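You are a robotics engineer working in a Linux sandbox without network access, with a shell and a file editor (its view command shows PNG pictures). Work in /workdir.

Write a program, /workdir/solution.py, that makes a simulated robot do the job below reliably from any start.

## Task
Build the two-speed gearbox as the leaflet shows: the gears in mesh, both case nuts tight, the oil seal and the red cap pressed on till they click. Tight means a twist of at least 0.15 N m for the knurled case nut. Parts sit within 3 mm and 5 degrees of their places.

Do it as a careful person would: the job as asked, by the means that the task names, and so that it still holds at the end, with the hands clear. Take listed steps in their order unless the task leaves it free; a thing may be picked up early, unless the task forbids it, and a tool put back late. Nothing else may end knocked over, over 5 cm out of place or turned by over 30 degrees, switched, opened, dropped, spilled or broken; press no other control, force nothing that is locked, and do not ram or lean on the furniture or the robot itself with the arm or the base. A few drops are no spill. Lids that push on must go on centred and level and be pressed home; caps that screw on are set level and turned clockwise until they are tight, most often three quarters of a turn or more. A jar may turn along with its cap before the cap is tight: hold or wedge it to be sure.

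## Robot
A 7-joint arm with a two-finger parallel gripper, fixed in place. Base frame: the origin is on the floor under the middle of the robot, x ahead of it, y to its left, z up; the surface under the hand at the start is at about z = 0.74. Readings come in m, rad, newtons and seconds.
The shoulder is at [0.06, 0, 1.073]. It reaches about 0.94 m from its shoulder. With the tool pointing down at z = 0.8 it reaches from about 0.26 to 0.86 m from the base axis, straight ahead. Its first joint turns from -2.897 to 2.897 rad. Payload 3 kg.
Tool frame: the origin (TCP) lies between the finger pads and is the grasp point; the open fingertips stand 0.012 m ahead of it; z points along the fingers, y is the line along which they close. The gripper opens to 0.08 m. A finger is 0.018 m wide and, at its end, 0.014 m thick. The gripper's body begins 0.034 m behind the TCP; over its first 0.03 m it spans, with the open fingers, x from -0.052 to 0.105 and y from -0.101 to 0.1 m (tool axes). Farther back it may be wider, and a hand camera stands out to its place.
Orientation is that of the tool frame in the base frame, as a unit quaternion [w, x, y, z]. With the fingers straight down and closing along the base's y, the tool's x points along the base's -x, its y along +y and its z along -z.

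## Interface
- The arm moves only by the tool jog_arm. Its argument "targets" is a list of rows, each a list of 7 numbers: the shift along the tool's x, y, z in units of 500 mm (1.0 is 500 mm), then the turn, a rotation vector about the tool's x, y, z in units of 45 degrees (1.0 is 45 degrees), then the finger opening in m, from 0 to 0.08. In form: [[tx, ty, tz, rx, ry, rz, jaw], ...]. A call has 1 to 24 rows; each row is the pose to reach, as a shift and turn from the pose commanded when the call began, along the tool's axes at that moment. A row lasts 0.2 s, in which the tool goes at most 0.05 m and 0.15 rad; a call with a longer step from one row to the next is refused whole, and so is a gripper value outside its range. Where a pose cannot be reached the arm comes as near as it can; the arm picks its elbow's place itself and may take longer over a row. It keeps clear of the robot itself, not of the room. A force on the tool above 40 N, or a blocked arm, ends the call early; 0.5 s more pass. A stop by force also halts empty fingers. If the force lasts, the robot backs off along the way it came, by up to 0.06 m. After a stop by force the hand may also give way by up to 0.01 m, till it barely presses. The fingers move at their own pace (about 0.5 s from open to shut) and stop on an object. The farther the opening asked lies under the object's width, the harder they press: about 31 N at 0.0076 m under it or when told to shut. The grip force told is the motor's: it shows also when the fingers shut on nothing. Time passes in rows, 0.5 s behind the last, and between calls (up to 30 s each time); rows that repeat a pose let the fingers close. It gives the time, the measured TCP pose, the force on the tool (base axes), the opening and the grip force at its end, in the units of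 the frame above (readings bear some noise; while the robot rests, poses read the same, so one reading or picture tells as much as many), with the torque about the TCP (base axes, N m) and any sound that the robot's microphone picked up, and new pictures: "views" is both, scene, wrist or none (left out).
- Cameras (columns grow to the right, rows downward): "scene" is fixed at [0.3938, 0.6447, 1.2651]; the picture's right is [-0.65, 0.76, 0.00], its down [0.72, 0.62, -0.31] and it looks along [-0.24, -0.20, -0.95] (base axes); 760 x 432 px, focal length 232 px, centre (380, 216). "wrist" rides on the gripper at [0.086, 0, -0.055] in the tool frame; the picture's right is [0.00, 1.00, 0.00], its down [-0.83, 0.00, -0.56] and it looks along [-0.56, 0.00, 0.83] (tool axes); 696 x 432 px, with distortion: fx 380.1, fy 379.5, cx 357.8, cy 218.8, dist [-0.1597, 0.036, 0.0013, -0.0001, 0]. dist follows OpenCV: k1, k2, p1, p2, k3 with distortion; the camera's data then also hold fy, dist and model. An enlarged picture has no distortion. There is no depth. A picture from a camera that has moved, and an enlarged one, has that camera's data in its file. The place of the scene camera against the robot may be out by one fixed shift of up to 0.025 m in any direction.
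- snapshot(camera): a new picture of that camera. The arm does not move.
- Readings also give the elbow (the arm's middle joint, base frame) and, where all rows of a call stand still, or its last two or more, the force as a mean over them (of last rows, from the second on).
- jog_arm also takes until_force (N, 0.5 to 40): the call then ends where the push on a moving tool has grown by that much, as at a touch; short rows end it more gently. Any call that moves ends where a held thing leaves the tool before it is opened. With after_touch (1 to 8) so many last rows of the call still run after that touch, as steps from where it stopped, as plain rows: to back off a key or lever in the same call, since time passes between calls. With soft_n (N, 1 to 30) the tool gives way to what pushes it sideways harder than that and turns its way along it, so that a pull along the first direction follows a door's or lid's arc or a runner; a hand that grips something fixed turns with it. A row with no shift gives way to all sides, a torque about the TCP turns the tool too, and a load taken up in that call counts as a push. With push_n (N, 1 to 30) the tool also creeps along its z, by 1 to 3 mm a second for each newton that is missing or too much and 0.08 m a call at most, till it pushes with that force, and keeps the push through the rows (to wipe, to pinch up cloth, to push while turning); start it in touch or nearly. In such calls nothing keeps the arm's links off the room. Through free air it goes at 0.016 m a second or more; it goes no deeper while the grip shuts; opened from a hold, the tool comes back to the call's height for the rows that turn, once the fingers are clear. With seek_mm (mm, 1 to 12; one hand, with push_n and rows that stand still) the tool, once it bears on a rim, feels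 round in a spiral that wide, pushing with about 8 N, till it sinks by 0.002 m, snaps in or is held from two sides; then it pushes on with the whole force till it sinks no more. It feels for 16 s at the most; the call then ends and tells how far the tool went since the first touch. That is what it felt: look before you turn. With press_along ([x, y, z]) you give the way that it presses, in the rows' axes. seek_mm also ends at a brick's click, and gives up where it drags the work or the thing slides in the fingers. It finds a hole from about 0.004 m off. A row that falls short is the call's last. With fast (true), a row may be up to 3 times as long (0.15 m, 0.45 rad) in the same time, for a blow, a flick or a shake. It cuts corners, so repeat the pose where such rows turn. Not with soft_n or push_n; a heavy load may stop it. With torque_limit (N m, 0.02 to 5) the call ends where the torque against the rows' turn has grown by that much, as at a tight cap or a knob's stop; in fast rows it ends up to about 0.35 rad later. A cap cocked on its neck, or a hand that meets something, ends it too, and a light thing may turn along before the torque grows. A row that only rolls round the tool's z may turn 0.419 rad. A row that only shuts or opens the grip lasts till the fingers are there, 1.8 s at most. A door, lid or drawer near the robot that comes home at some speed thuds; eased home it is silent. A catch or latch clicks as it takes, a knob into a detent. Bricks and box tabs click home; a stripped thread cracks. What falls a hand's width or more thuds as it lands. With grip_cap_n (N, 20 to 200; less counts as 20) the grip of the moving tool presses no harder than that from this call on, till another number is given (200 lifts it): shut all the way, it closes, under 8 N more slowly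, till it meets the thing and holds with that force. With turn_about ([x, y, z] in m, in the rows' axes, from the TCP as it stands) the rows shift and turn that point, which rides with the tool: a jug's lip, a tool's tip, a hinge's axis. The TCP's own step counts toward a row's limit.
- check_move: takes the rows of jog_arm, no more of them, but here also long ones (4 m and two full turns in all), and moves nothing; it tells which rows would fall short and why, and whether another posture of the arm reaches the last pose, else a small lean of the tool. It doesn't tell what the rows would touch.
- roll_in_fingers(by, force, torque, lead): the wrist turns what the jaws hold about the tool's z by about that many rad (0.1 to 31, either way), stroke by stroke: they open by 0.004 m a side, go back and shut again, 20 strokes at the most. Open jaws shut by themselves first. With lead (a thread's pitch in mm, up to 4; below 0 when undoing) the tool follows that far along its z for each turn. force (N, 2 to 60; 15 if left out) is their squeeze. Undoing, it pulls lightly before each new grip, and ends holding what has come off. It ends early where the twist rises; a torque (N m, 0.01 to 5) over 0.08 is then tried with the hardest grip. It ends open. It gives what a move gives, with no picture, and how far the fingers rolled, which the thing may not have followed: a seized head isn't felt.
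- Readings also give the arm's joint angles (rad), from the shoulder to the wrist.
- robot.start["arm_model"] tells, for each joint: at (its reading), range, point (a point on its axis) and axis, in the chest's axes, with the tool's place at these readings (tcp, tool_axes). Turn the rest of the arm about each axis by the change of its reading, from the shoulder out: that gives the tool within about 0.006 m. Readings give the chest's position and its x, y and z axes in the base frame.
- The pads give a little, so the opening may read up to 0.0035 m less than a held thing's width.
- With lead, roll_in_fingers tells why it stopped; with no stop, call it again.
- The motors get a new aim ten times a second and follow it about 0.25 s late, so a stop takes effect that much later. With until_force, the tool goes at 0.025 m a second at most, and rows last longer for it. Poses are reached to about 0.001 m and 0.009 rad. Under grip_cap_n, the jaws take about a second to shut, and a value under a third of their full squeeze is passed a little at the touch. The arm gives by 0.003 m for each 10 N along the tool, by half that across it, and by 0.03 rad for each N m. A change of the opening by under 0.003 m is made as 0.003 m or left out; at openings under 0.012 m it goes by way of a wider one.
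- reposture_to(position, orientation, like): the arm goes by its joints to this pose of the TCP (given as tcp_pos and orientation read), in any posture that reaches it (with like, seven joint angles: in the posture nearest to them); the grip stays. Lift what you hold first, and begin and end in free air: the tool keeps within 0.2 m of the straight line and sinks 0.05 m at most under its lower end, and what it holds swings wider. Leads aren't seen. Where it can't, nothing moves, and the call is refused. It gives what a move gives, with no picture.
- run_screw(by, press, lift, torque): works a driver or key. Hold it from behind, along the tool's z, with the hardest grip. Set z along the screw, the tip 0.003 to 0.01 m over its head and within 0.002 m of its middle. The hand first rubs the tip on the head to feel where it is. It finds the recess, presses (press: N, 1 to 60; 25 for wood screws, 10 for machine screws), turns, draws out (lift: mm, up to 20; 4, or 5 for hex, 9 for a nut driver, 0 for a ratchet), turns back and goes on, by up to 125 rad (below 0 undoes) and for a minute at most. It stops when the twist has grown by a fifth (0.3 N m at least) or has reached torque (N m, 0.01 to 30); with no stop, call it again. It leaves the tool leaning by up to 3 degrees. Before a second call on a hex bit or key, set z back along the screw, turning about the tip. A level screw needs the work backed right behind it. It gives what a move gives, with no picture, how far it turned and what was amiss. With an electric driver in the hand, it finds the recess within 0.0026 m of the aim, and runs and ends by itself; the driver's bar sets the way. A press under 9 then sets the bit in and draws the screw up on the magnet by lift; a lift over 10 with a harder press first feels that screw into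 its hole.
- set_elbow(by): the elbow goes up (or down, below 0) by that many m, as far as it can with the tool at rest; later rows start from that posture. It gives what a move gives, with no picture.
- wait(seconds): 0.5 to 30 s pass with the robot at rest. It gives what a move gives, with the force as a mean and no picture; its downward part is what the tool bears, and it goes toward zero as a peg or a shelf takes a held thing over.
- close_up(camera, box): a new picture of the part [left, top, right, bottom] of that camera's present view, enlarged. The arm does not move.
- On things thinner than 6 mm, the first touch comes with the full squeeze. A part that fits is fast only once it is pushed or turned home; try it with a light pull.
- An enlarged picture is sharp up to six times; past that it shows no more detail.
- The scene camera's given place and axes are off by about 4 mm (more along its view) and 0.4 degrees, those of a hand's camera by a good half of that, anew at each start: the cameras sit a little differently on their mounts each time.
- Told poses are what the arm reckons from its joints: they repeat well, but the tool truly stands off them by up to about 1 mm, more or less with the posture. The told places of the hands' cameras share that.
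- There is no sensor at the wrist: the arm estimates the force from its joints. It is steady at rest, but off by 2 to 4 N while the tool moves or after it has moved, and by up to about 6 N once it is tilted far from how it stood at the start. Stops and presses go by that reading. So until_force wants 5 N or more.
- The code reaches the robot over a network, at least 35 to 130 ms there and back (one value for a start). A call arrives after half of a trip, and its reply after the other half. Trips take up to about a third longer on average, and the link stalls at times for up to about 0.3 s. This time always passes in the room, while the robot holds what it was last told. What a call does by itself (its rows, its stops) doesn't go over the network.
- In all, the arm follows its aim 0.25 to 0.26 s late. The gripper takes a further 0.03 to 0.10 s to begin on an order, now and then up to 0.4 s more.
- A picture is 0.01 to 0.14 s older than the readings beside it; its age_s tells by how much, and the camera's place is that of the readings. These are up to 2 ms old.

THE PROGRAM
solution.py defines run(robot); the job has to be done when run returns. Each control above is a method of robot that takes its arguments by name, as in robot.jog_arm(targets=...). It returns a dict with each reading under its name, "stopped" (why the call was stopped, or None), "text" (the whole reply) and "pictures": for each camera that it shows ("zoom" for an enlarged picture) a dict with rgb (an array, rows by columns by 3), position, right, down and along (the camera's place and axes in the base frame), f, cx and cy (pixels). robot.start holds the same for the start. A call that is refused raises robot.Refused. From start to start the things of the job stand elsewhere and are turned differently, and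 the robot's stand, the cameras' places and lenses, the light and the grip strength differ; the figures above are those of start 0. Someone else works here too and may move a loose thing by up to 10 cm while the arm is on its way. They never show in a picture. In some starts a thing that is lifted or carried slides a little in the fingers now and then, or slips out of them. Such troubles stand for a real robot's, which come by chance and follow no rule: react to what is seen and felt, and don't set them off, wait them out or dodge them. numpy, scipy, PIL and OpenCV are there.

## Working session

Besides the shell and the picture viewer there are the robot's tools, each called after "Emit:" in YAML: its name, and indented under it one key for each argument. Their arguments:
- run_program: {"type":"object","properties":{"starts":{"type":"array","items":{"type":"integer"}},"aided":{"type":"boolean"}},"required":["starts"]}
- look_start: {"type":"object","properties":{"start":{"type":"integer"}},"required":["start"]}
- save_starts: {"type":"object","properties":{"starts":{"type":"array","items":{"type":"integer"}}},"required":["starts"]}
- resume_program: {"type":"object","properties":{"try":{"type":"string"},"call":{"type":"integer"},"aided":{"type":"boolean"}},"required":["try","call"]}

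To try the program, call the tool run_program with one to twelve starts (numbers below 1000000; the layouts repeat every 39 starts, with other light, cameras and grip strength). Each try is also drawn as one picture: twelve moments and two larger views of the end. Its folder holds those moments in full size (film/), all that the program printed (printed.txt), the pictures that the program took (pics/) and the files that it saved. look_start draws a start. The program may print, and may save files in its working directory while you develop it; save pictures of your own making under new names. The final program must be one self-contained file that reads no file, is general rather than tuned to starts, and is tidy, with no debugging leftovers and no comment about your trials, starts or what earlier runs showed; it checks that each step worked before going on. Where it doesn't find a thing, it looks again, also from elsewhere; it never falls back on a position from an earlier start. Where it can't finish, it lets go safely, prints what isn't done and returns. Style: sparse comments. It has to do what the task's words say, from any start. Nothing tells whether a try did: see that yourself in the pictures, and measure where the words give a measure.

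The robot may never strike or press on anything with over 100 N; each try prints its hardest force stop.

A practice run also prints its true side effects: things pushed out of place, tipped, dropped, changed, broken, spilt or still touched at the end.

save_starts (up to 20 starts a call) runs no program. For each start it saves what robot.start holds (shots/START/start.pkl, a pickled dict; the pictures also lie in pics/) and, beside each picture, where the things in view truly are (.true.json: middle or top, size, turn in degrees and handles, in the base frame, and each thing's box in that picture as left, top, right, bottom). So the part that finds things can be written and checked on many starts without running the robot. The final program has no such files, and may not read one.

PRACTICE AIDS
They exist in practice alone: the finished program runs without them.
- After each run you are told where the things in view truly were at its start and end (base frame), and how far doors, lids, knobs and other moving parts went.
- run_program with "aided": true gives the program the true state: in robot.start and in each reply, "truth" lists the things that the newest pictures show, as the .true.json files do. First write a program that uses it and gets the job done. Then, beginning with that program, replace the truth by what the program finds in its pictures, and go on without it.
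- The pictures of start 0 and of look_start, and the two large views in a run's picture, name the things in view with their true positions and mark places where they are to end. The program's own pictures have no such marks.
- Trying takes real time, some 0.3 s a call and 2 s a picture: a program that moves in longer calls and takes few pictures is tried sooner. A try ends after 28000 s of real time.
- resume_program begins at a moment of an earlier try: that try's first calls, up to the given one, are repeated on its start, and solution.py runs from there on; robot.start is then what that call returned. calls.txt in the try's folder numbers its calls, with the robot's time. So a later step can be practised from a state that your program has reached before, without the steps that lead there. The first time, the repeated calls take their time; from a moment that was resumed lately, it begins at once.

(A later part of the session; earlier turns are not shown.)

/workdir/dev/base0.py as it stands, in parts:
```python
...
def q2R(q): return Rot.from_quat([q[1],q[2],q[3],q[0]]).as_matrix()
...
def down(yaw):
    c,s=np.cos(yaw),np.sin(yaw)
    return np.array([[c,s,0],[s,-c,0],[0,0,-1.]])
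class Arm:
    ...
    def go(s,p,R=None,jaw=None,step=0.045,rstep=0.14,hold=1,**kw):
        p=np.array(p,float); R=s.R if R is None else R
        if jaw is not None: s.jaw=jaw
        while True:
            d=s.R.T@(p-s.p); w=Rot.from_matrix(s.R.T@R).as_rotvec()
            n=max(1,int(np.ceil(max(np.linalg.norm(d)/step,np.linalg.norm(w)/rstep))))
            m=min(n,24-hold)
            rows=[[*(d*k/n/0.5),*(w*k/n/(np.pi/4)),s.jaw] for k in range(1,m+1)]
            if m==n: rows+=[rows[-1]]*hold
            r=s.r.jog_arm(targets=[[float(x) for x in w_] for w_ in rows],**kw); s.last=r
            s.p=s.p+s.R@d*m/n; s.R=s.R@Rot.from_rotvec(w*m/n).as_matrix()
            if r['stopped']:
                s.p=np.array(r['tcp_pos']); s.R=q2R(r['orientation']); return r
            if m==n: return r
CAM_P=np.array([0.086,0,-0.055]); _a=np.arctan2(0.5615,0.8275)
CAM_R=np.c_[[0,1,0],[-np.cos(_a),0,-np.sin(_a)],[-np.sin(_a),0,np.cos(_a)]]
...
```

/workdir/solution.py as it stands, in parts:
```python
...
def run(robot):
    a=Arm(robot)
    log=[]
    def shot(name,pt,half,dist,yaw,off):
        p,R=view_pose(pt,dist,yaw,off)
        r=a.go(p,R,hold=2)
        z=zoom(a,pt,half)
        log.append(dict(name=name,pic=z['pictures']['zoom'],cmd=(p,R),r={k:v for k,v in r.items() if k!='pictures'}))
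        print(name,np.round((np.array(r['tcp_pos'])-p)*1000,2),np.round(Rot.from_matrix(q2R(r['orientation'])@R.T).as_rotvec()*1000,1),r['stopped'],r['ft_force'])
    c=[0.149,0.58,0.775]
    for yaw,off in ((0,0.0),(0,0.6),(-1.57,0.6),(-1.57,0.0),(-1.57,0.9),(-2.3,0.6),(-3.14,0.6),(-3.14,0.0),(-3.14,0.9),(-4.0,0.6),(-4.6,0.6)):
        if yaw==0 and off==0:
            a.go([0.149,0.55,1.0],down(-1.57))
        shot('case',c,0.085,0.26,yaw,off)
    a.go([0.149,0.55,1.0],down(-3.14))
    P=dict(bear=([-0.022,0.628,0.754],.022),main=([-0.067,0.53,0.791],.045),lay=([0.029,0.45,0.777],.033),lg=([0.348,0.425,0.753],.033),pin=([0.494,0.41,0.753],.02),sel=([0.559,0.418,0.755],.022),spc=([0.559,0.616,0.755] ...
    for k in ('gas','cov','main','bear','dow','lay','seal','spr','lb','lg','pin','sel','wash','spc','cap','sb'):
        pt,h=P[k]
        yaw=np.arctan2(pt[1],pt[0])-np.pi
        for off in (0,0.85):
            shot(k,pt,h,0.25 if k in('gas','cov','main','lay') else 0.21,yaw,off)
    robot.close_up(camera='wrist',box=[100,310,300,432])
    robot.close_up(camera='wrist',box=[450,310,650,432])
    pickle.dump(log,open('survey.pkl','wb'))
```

```bash
cd /workdir; python3 - <<'E'
s=open('dev/base0.py').read()
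s=s.replace("""            if m==n: return r
""","""            if m==n:
                if np.linalg.norm(np.array(r['tcp_pos'])-s.p)>0.004: print('OFF',r['text']); s.p=np.array(r['tcp_pos']); s.R=q2R(r['orientation'])
                return r
""")
open('dev/base0.py','w').write(s)
t=open('solution.py').read()
t=t[t.index('def run'):].replace(",(-4.6,0.6)","").replace("for yaw,off in ((0,0.0),","for yaw,off in ((0,0.0),")
t=t.replace("a.go([0.149,0.55,1.0],down(-3.14))","a.go([0.149,0.55,1.0],down(-2.0))")
open('solution.py','w').write(s+t)
E
```

```text
(no output)
```

Emit:
run_program:
  starts: [0]

```text
start 0: the program ran to its end; ended at 112 s after 88 calls; force stops 0; side effects: none; picture: runs/007_start0/film.png
truly, at the start (base frame, m): gearbox case middle [0.149, 0.58, 0.787], turned -2.0 degrees; ball bearing middle [-0.022, 0.628, 0.754], turned 104.0 degrees; ball bearing middle [-0.124, 0.578, 0.754], turned -18.0 degrees; long main shaft middle [-0.067, 0.53, 0.791], turned 0.0 degrees; short lay shaft middle [0.029, 0.45, 0.777], turned -53.0 degrees; large gear middle [0.348, 0.425, 0.753], turned 56.0 degrees; small pinion middle [0.494, 0.41, 0.753], turned -97.0 degrees; black selector ring middle [0.559, 0.418, 0.755], turned 88.0 degrees; bronze spacer middle [0.559, 0.616, 0.755], turned -35.0 degrees; large brass gear middle [0.329, 0.554, 0.753], turned -17.0 degrees; small brass gear middle [0.411, 0.688, 0.753], turned 107.0 degrees; thrust washer middle [0.492, 0.531, 0.758], turned -2.0 degrees; brass dowel middle [0.035, 0.699, 0.76], turned -111.0 degrees; green case gasket middle [-0.184, 0.493, 0.758], turned 0.0 degrees; gearbox cover middle [-0.238, 0.644, 0.773], turned -77.0 degrees; chain sprocket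 middle [0.327, 0.634, 0.753], turned -2.0 degrees
truly, at the end (base frame, m): gearbox case middle [0.149, 0.58, 0.787], turned -2.0 degrees; ball bearing middle [-0.022, 0.628, 0.754], turned 104.0 degrees; ball bearing middle [-0.124, 0.578, 0.754], turned -18.0 degrees; long main shaft middle [-0.067, 0.53, 0.791], turned 0.0 degrees; short lay shaft middle [0.029, 0.45, 0.777], turned -53.0 degrees; small pinion middle [0.494, 0.41, 0.753], turned -97.0 degrees; black selector ring middle [0.559, 0.418, 0.755], turned 88.0 degrees; bronze spacer middle [0.559, 0.616, 0.755], turned -35.0 degrees; small brass gear middle [0.411, 0.688, 0.753], turned 107.0 degrees; thrust washer middle [0.492, 0.531, 0.758], turned -2.0 degrees; green case gasket middle [-0.184, 0.493, 0.758], turned 0.0 degrees; gearbox cover middle [-0.238, 0.644, 0.773], turned -77.0 degrees; chain sprocket middle [0.327, 0.634, 0.753], turned -2.0 degrees; knurled case nut middle [-0.061, 0.407, 0.748], turned 9.0 degrees; knurled case nut middle [-0.021, 0.462, 0.755], turned 31.0 degrees; green oil seal middle [0.27, 0.625, 0.749], turned 147.0 degrees
far as the arm can: row 7 (row 7: the arm is stretched; short by 0.027 m and 0.122 rad)
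joints allow a turn about the tool's z of: [1.92, -3.84]
chest position: [-0.0001, 0.0, 1.0731]
chest axes: [[1.0, 0.0001, 0.0], [-0.0001, 1.0, 0.0], [0.0, 0.0, 1.0]]
wash [ -3.18 -26.35  -2.1 ] [ 80.9 -90.5 -23.9] None [-2.1, 0.3, -0.8]
wash [0.16 0.14 0.05] [ 3.1 -1.1  2.9] None [-0.1, 2.2, 0.7]
OFF time_s: 101.8
tcp_pos: [0.5318, 0.582, 0.8692]
orientation: [-0.117, -0.4, 0.907, -0.052]
ft_force: [-2.1, 0.0, 1.7]
wrist_torque: [-0.09, -0.16, 0.01]
grip_width: 0.08
gripper_force: 0.0
joint angles: [0.742, 1.232, 0.412, 0.62, -0.363, 1.592, 0.147]
elbow: [0.276, 0.243, 1.106]
out of reach, approached as far as the arm can: row 5 (row 5: the arm is stretched; short by 0.024 m and 0.105 rad)
joints allow a turn about the tool's z of: [1.92, -3.84]
chest position: [-0.0001, 0.0, 1.0731]
chest axes: [[1.0, 0.0001, 0.0], [-0.0001, 1.0, 0.0], [0.0, 0.0, 1.0]]
spc [-54.27 -63.83  -2.  ] [ 250.4 -228.9   -2.9] None [-2.1, 0.0, 1.7]
spc [0.4  0.36 0.05] [-4.3 -2.8  4.4] None [-2.4, 1.9, 1.0]
OFF time_s: 105.6
tcp_pos: [0.5135, 0.6329, 0.8658]
orientation: [-0.057, -0.428, 0.901, -0.035]
ft_force: [-0.9, 1.8, 0.7]
wrist_torque: [-0.27, -0.02, -0.03]
grip_width: 0.08
gripper_force: 0.1
joint angles: [0.846, 1.33, 0.398, 0.449, -0.387, 1.529, 0.133]
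elbow: [0.2509, 0.2651, 1.074]
out of reach, approached as far as the arm can: row 4 (row 4: the arm is stretched; short by 0.017 m and 0.105 rad)
joints allow a turn about the tool's z of: [1.92, -3.84]
chest position: [-0.0001, 0.0, 1.0731]
chest axes: [[1.0, 0.0001, 0.0], [-0.0001, 1.0, 0.0], [0.0, 0.0, 1.0]]
cap [  4.01 -76.82  -5.4 ] [ 359.4 -292.4  -55.9] None [-0.9, 1.8, 0.7]
cap [0.31 0.12 0.45] [-0.5 -0.7 -6.6] None [-2.8, -0.2, 0.3]
OFF time_s: 109.3
tcp_pos: [0.4416, 0.6725, 0.866]
orientation: [-0.062, -0.472, 0.878, -0.039]
ft_force: [-2.0, 2.2, 0.4]
wrist_torque: [-0.24, -0.22, -0.03]
grip_width: 0.08
gripper_force: 0.0
joint angles: [0.888, 1.246, 0.466, 0.63, -0.435, 1.473, 0.175]
elbow: [0.235, 0.2741, 1.1038]
out of reach, approached as far as the arm can: row 4 (row 4: the arm is stretched; short by 0.01 m and 0.087 rad)
joints allow a turn about the tool's z of: [1.92, -3.84]
chest position: [-0.0001, 0.0, 1.0731]
chest axes: [[1.0, 0.0001, 0.0], [-0.0001, 1.0, 0.0], [0.0, 0.0, 1.0]]
sb [  9.94 -50.08  -3.2 ] [ 375.7 -247.6  -42. ] None [-2.0, 2.2, 0.4]
sb [-0.16  0.32 -0.15] [-0.   2.5 -1. ] None [-0.6, 2.9, -0.9]
```

```bash
cd /workdir; cat > dev/show.py <<'E'
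import pickle,cv2,numpy as np,sys
def mont(ims,cols,out,labels=None,scale=1):
    ims=[cv2.resize(np.ascontiguousarray(i),None,fx=scale,fy=scale,interpolation=cv2.INTER_AREA if scale<1 else cv2.INTER_CUBIC) if scale!=1 else i for i in ims]
    h=max(i.shape[0] for i in ims);w=max(i.shape[1] for i in ims)
    rows=(len(ims)+cols-1)//cols
    M=np.zeros((rows*h,cols*w,3),np.uint8)
    for k,i in enumerate(ims):
        r,c=divmod(k,cols);M[r*h:r*h+i.shape[0],c*w:c*w+i.shape[1]]=i if i.ndim==3 else i[...,None]
        if labels: cv2.putText(M,str(labels[k]),(c*w+3,r*h+14),0,0.45,(255,255,0),1)
    cv2.imwrite(out,M[...,::-1])
E
cp runs/007_start0/survey.pkl dev/survey0.pkl; python3 - <<'E'
import sys;sys.path.insert(0,'dev')
from show import *
L=pickle.load(open('dev/survey0.pkl','rb'))
mont([L[i]['pic']['rgb'] for i in (0,1,3,4,6,8)],2,'v/m1.png',[0,1,3,4,6,8])
mont([L[i]['pic']['rgb'] for i in range(10,16)],2,'v/m2.png',[(i,L[i]['name']) for i in range(10,16)])
mont([L[i]['pic']['rgb'][:,130:-130] for i in range(16,28)],4,'v/m3.png',[(i,L[i]['name']) for i in range(16,28)])
mont([L[i]['pic']['rgb'][:,130:-130] for i in range(28,42)],4,'v/m4.png',[(i,L[i]['name']) for i in range(28,42)])
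E
```

```text
(no output)
```

View /workdir/v/m1.png

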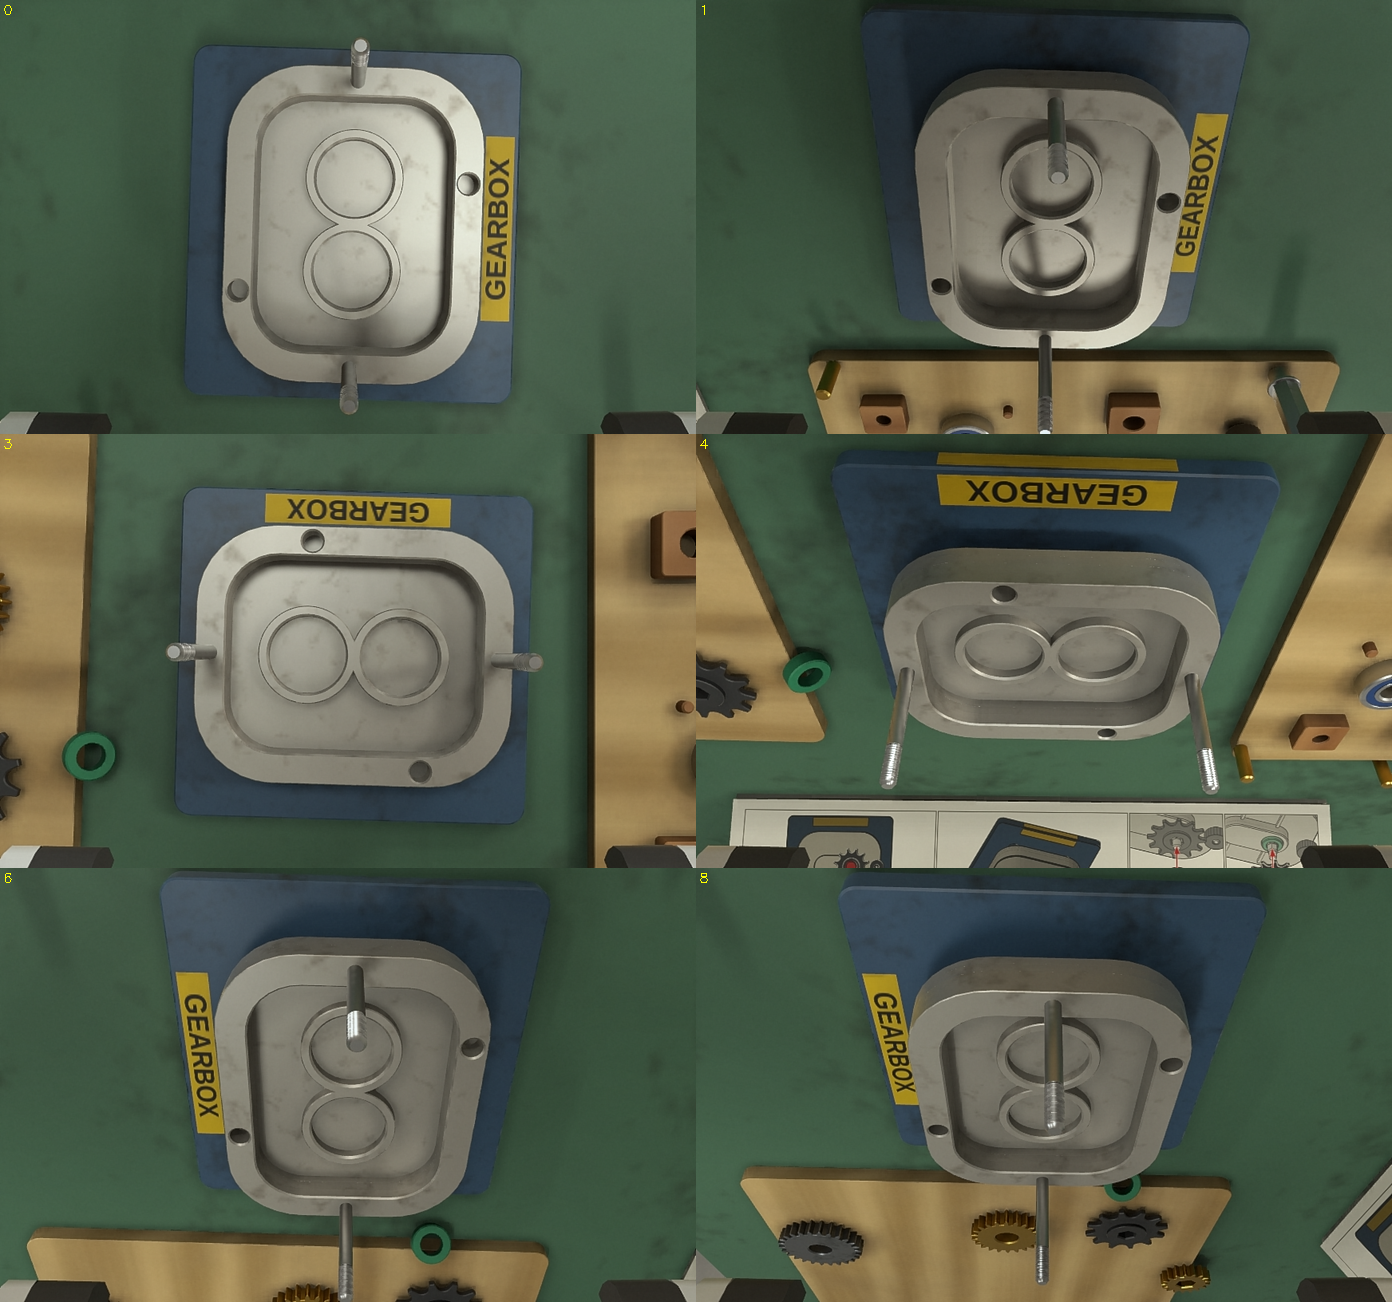

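View /workdir/v/m2.png

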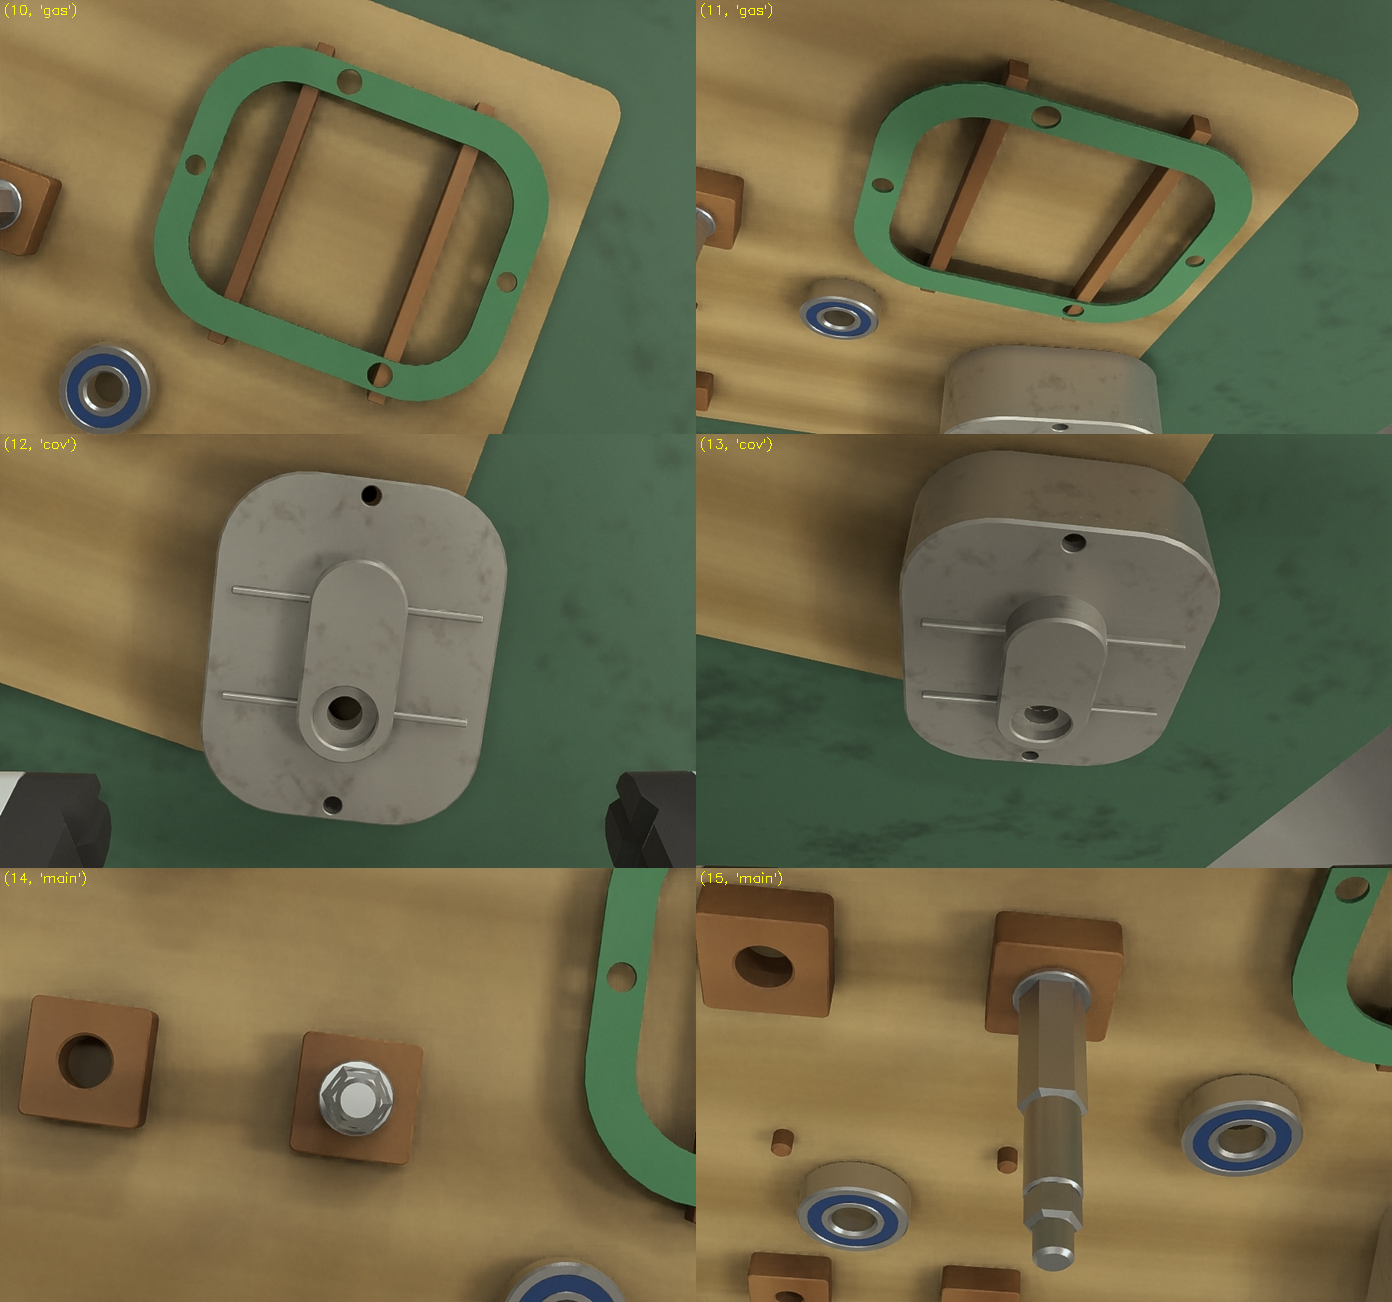

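View /workdir/v/m3.png

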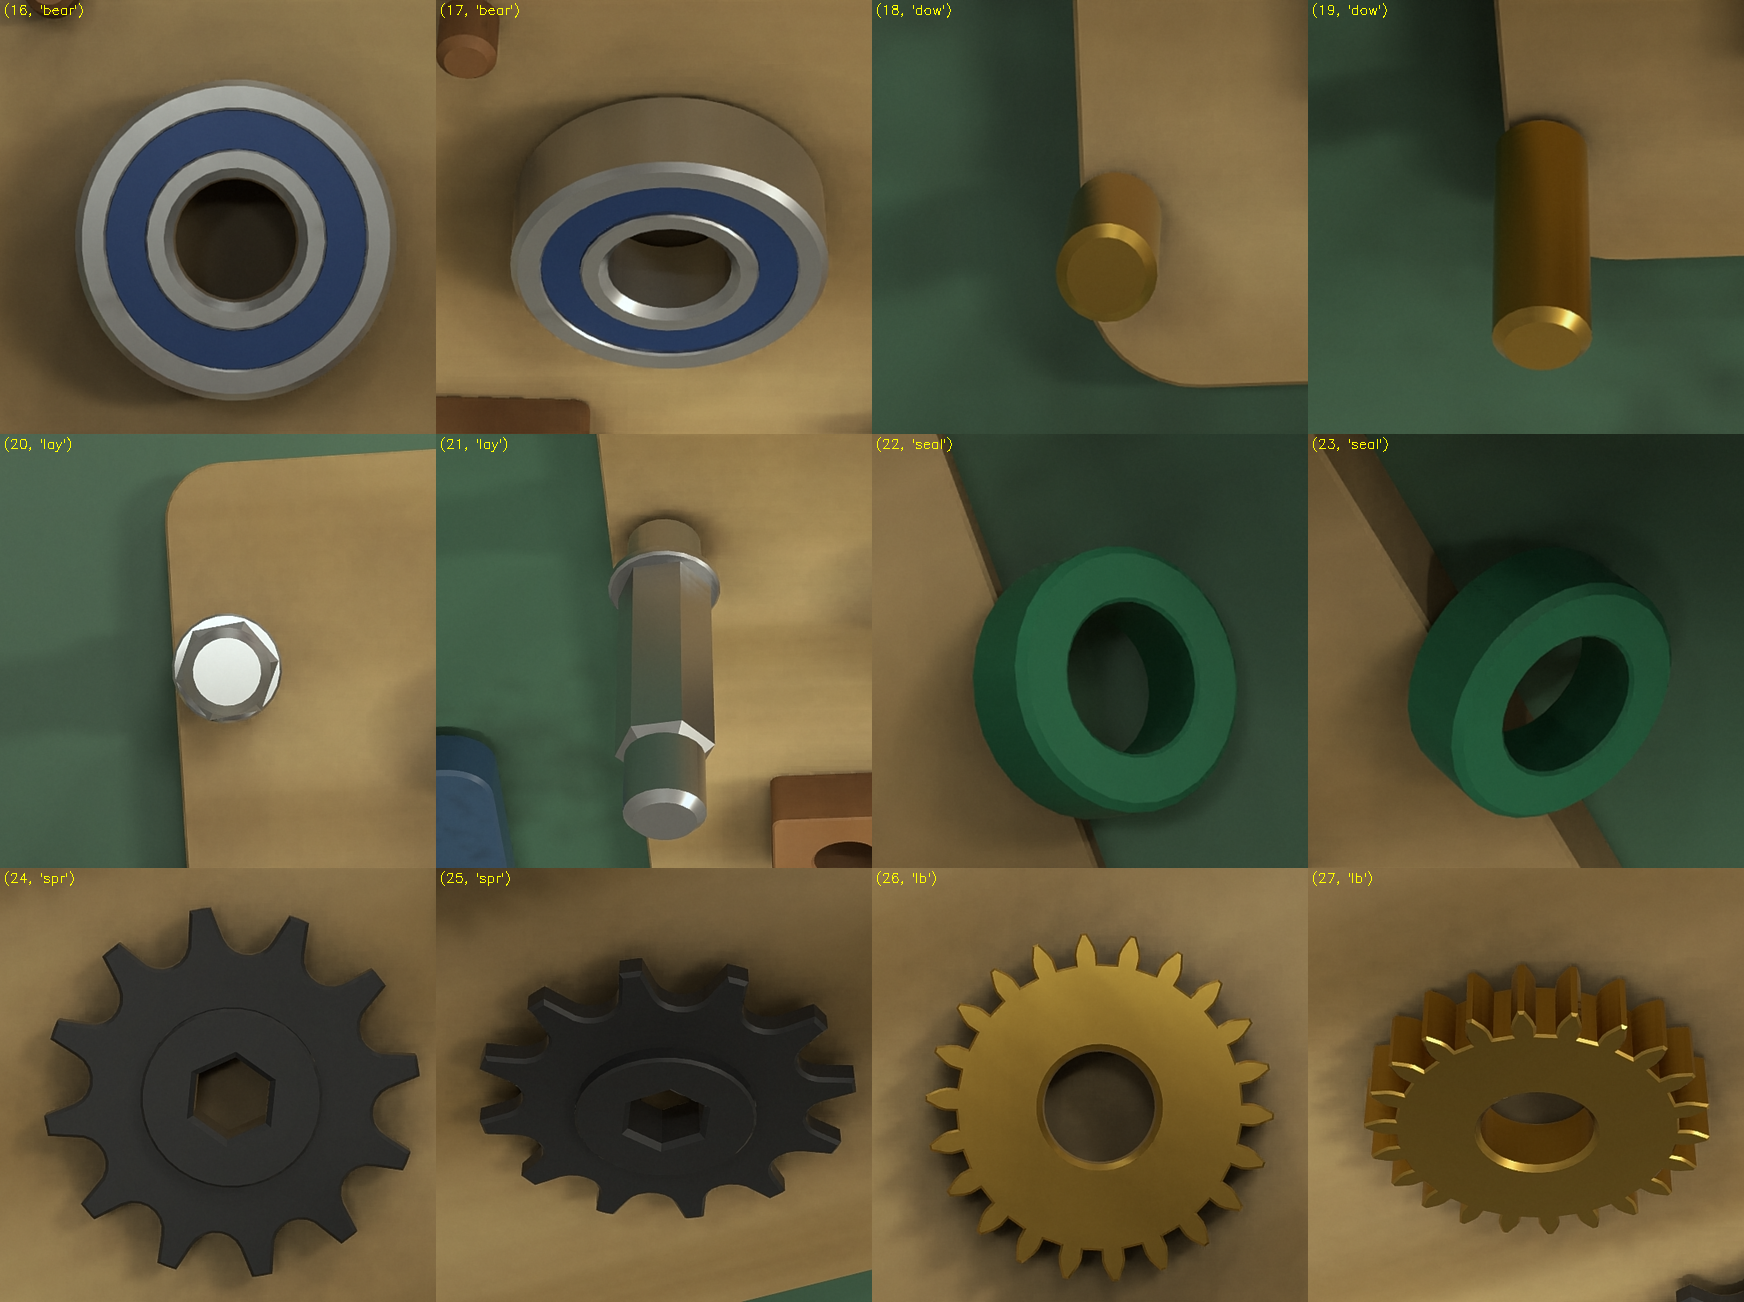

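View /workdir/v/m4.png

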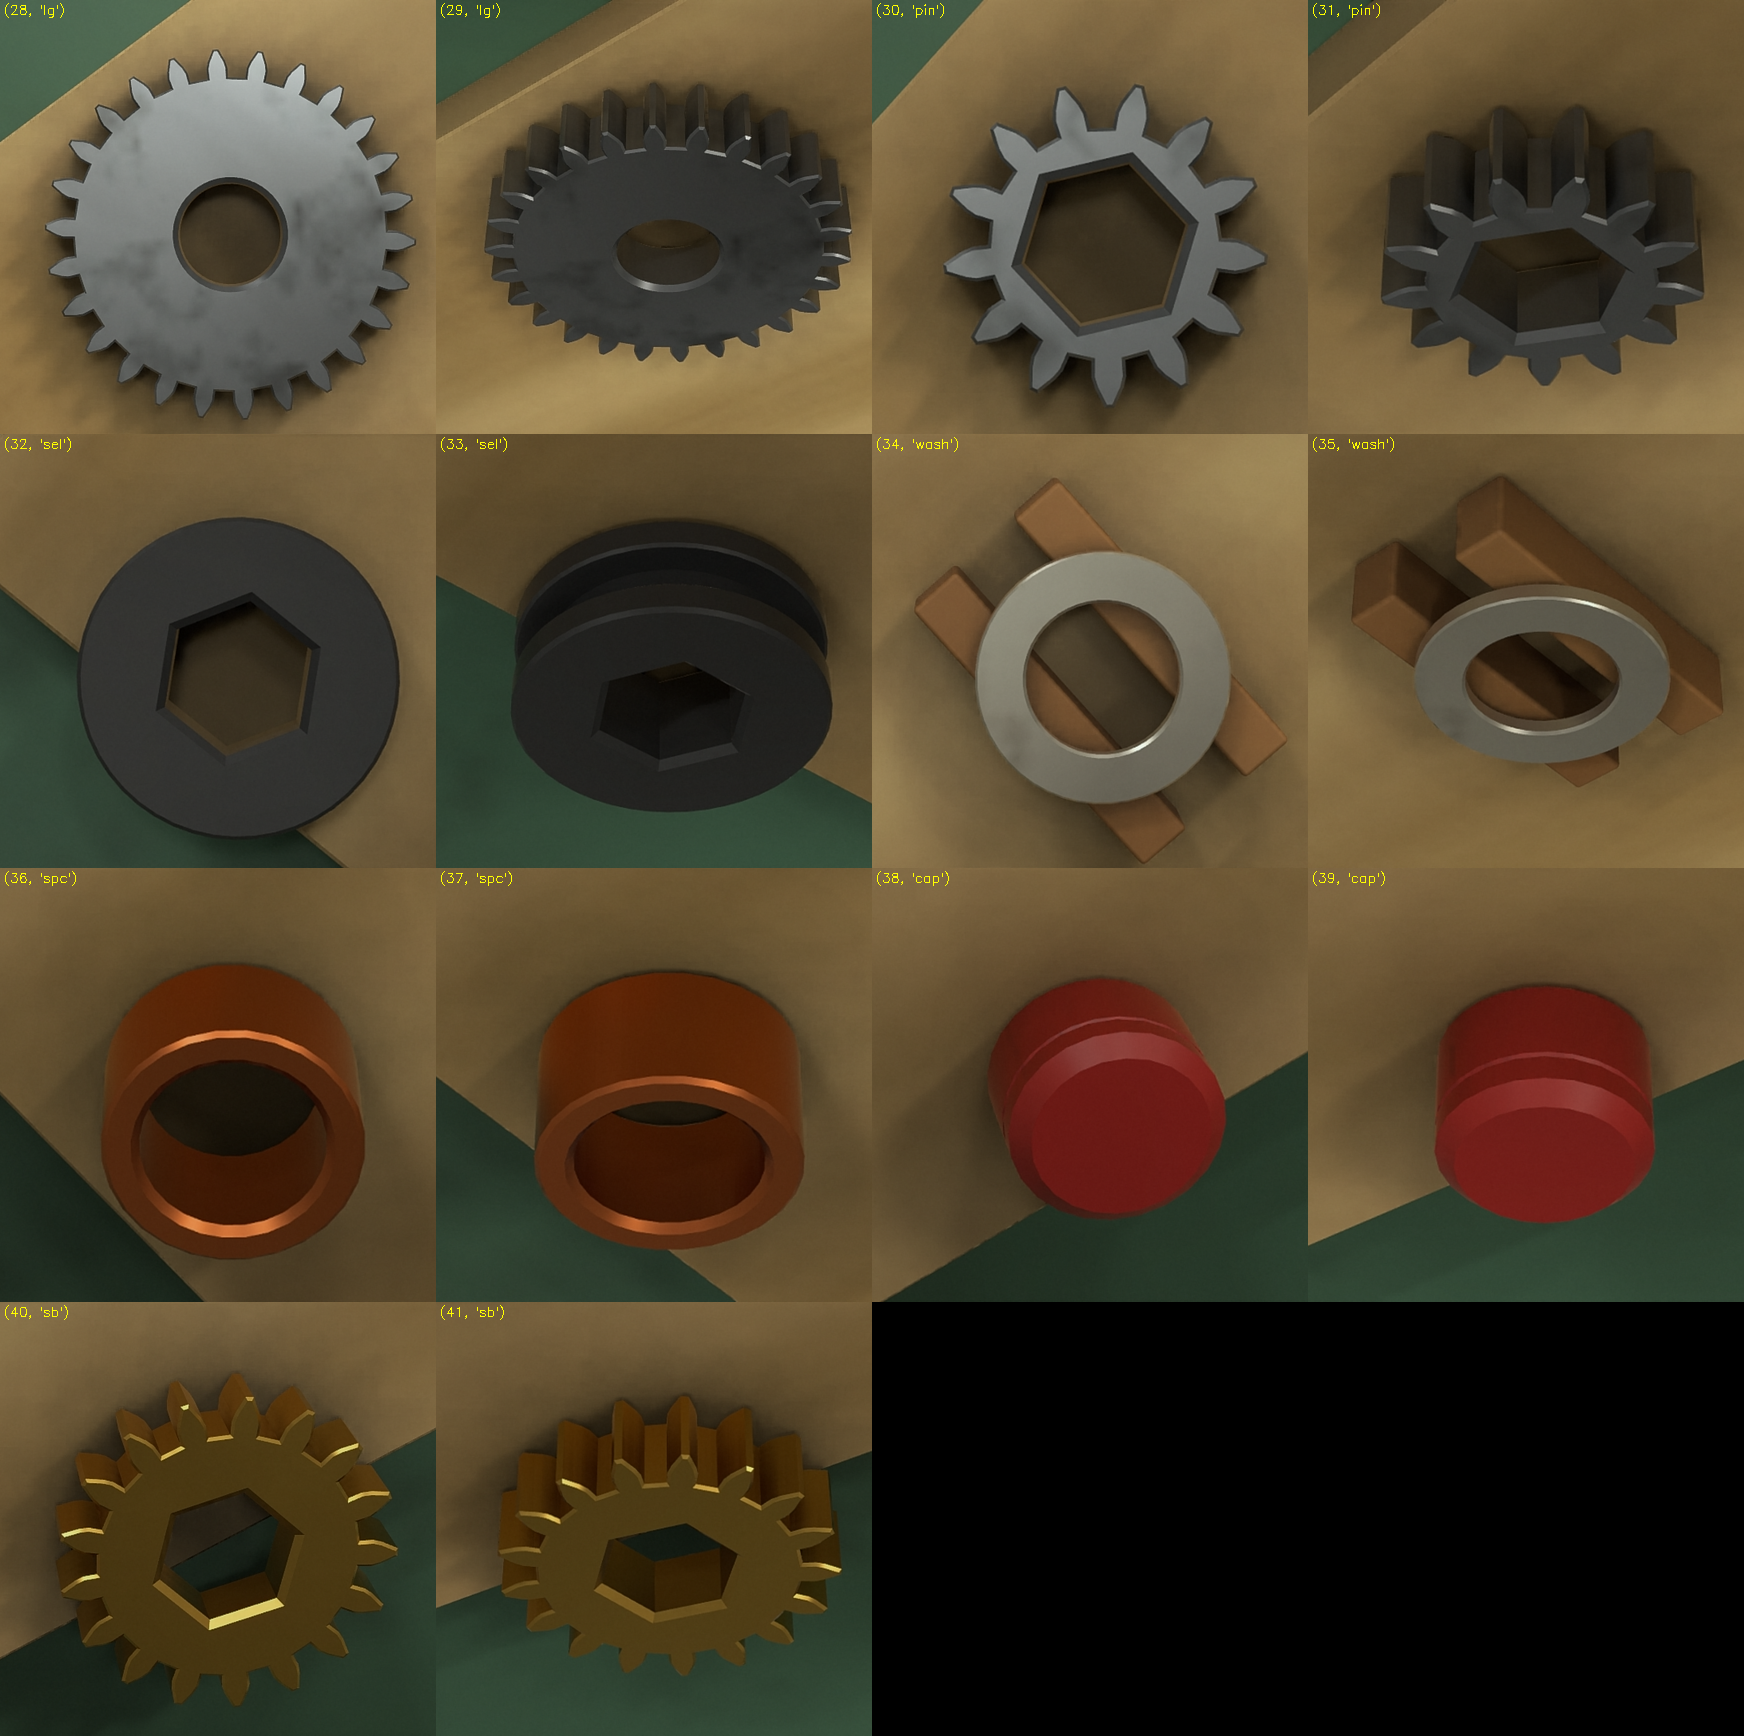

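```bash
cd /workdir; cat > dev/ortho_all.py <<'E'
import pickle,json,cv2,numpy as np,sys
sys.path.insert(0,'dev')
from show import mont
ims=[]
for s in range(39):
    d=pickle.load(open(f'shots/{s}/start.pkl','rb'));p=d['pictures']['scene']
    xs=np.arange(-0.4,1.15,0.005);ys=np.arange(1.1,-0.95,-0.005)
    X,Y=np.meshgrid(xs,ys);P=np.stack([X,Y,np.full_like(X,0.75)],-1)-p['position']
    z=P@p['along'];z=np.where(z>0.01,z,1e-6)
    im=cv2.remap(p['rgb'],(p['cx']+p['f']*(P@p['right'])/z).astype('f'),(p['cy']+p['f']*(P@p['down'])/z).astype('f'),cv2.INTER_LINEAR)
    cv2.circle(im,(int(0.46/0.005),int(1.1/0.005)),int(0.8/0.005),(255,0,0),1)
    cv2.circle(im,(int(0.46/0.005),int(1.1/0.005)),3,(255,0,0),1)
    ims.append(im)
mont(ims[:20],5,'v/m1.png',list(range(20)))
mont(ims[20:],5,'v/m2.png',list(range(20,39)))
from scipy.spatial.transform import Rotation as Rot
for s in range(0,39,5):
    d=pickle.load(open(f'shots/{s}/start.pkl','rb'));p=d['pictures']['wrist'];q=d['orientation']
    R=Rot.from_quat([*q[1:],q[0]]).as_matrix()
    print(s,np.round(R.T@(p['position']-d['tcp_pos']),4),np.round(R.T@p['along'],4),p['f'],p['cx'],p['cy'],p['dist'],p['rgb'].shape)
E
python3 dev/ortho_all.py
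```

```text
0 [ 0.0859  0.0002 -0.0553] [-5.615e-01  2.000e-04  8.275e-01] 380.1 357.8 218.8 [-1.597e-01  3.600e-02  1.300e-03 -1.000e-04  0.000e+00] (432, 696, 3)
5 [ 0.0851  0.0003 -0.0554] [-0.5628 -0.0024  0.8267] 380.1 357.8 218.8 [-1.597e-01  3.600e-02  1.300e-03 -1.000e-04  0.000e+00] (432, 696, 3)
10 [ 0.0858 -0.0005 -0.0551] [-0.563   0.0012  0.8264] 380.1 357.8 218.8 [-1.597e-01  3.600e-02  1.300e-03 -1.000e-04  0.000e+00] (432, 696, 3)
15 [ 0.0851 -0.0004 -0.0553] [-5.621e-01  8.000e-04  8.271e-01] 380.1 357.8 218.8 [-1.597e-01  3.600e-02  1.300e-03 -1.000e-04  0.000e+00] (432, 696, 3)
20 [ 0.0853 -0.0007 -0.0555] [-0.5622  0.0018  0.8271] 380.1 357.8 218.8 [-1.597e-01  3.600e-02  1.300e-03 -1.000e-04  0.000e+00] (432, 696, 3)
25 [ 0.0853  0.0001 -0.0551] [-0.562   0.0012  0.8272] 380.1 357.8 218.8 [-1.597e-01  3.600e-02  1.300e-03 -1.000e-04  0.000e+00] (432, 696, 3)
30 [ 0.086  -0.0004 -0.0551] [-5.626e-01  4.000e-04  8.267e-01] 380.1 357.8 218.8 [-1.597e-01  3.600e-02  1.300e-03 -1.000e-04  0.000e+00] (432, 696, 3)
35 [ 0.086  -0.0003 -0.0552] [-0.5619 -0.0015  0.8271] 380.1 357.8 218.8 [-1.597e-01  3.600e-02  1.300e-03 -1.000e-04  0.000e+00] (432, 696, 3)
```

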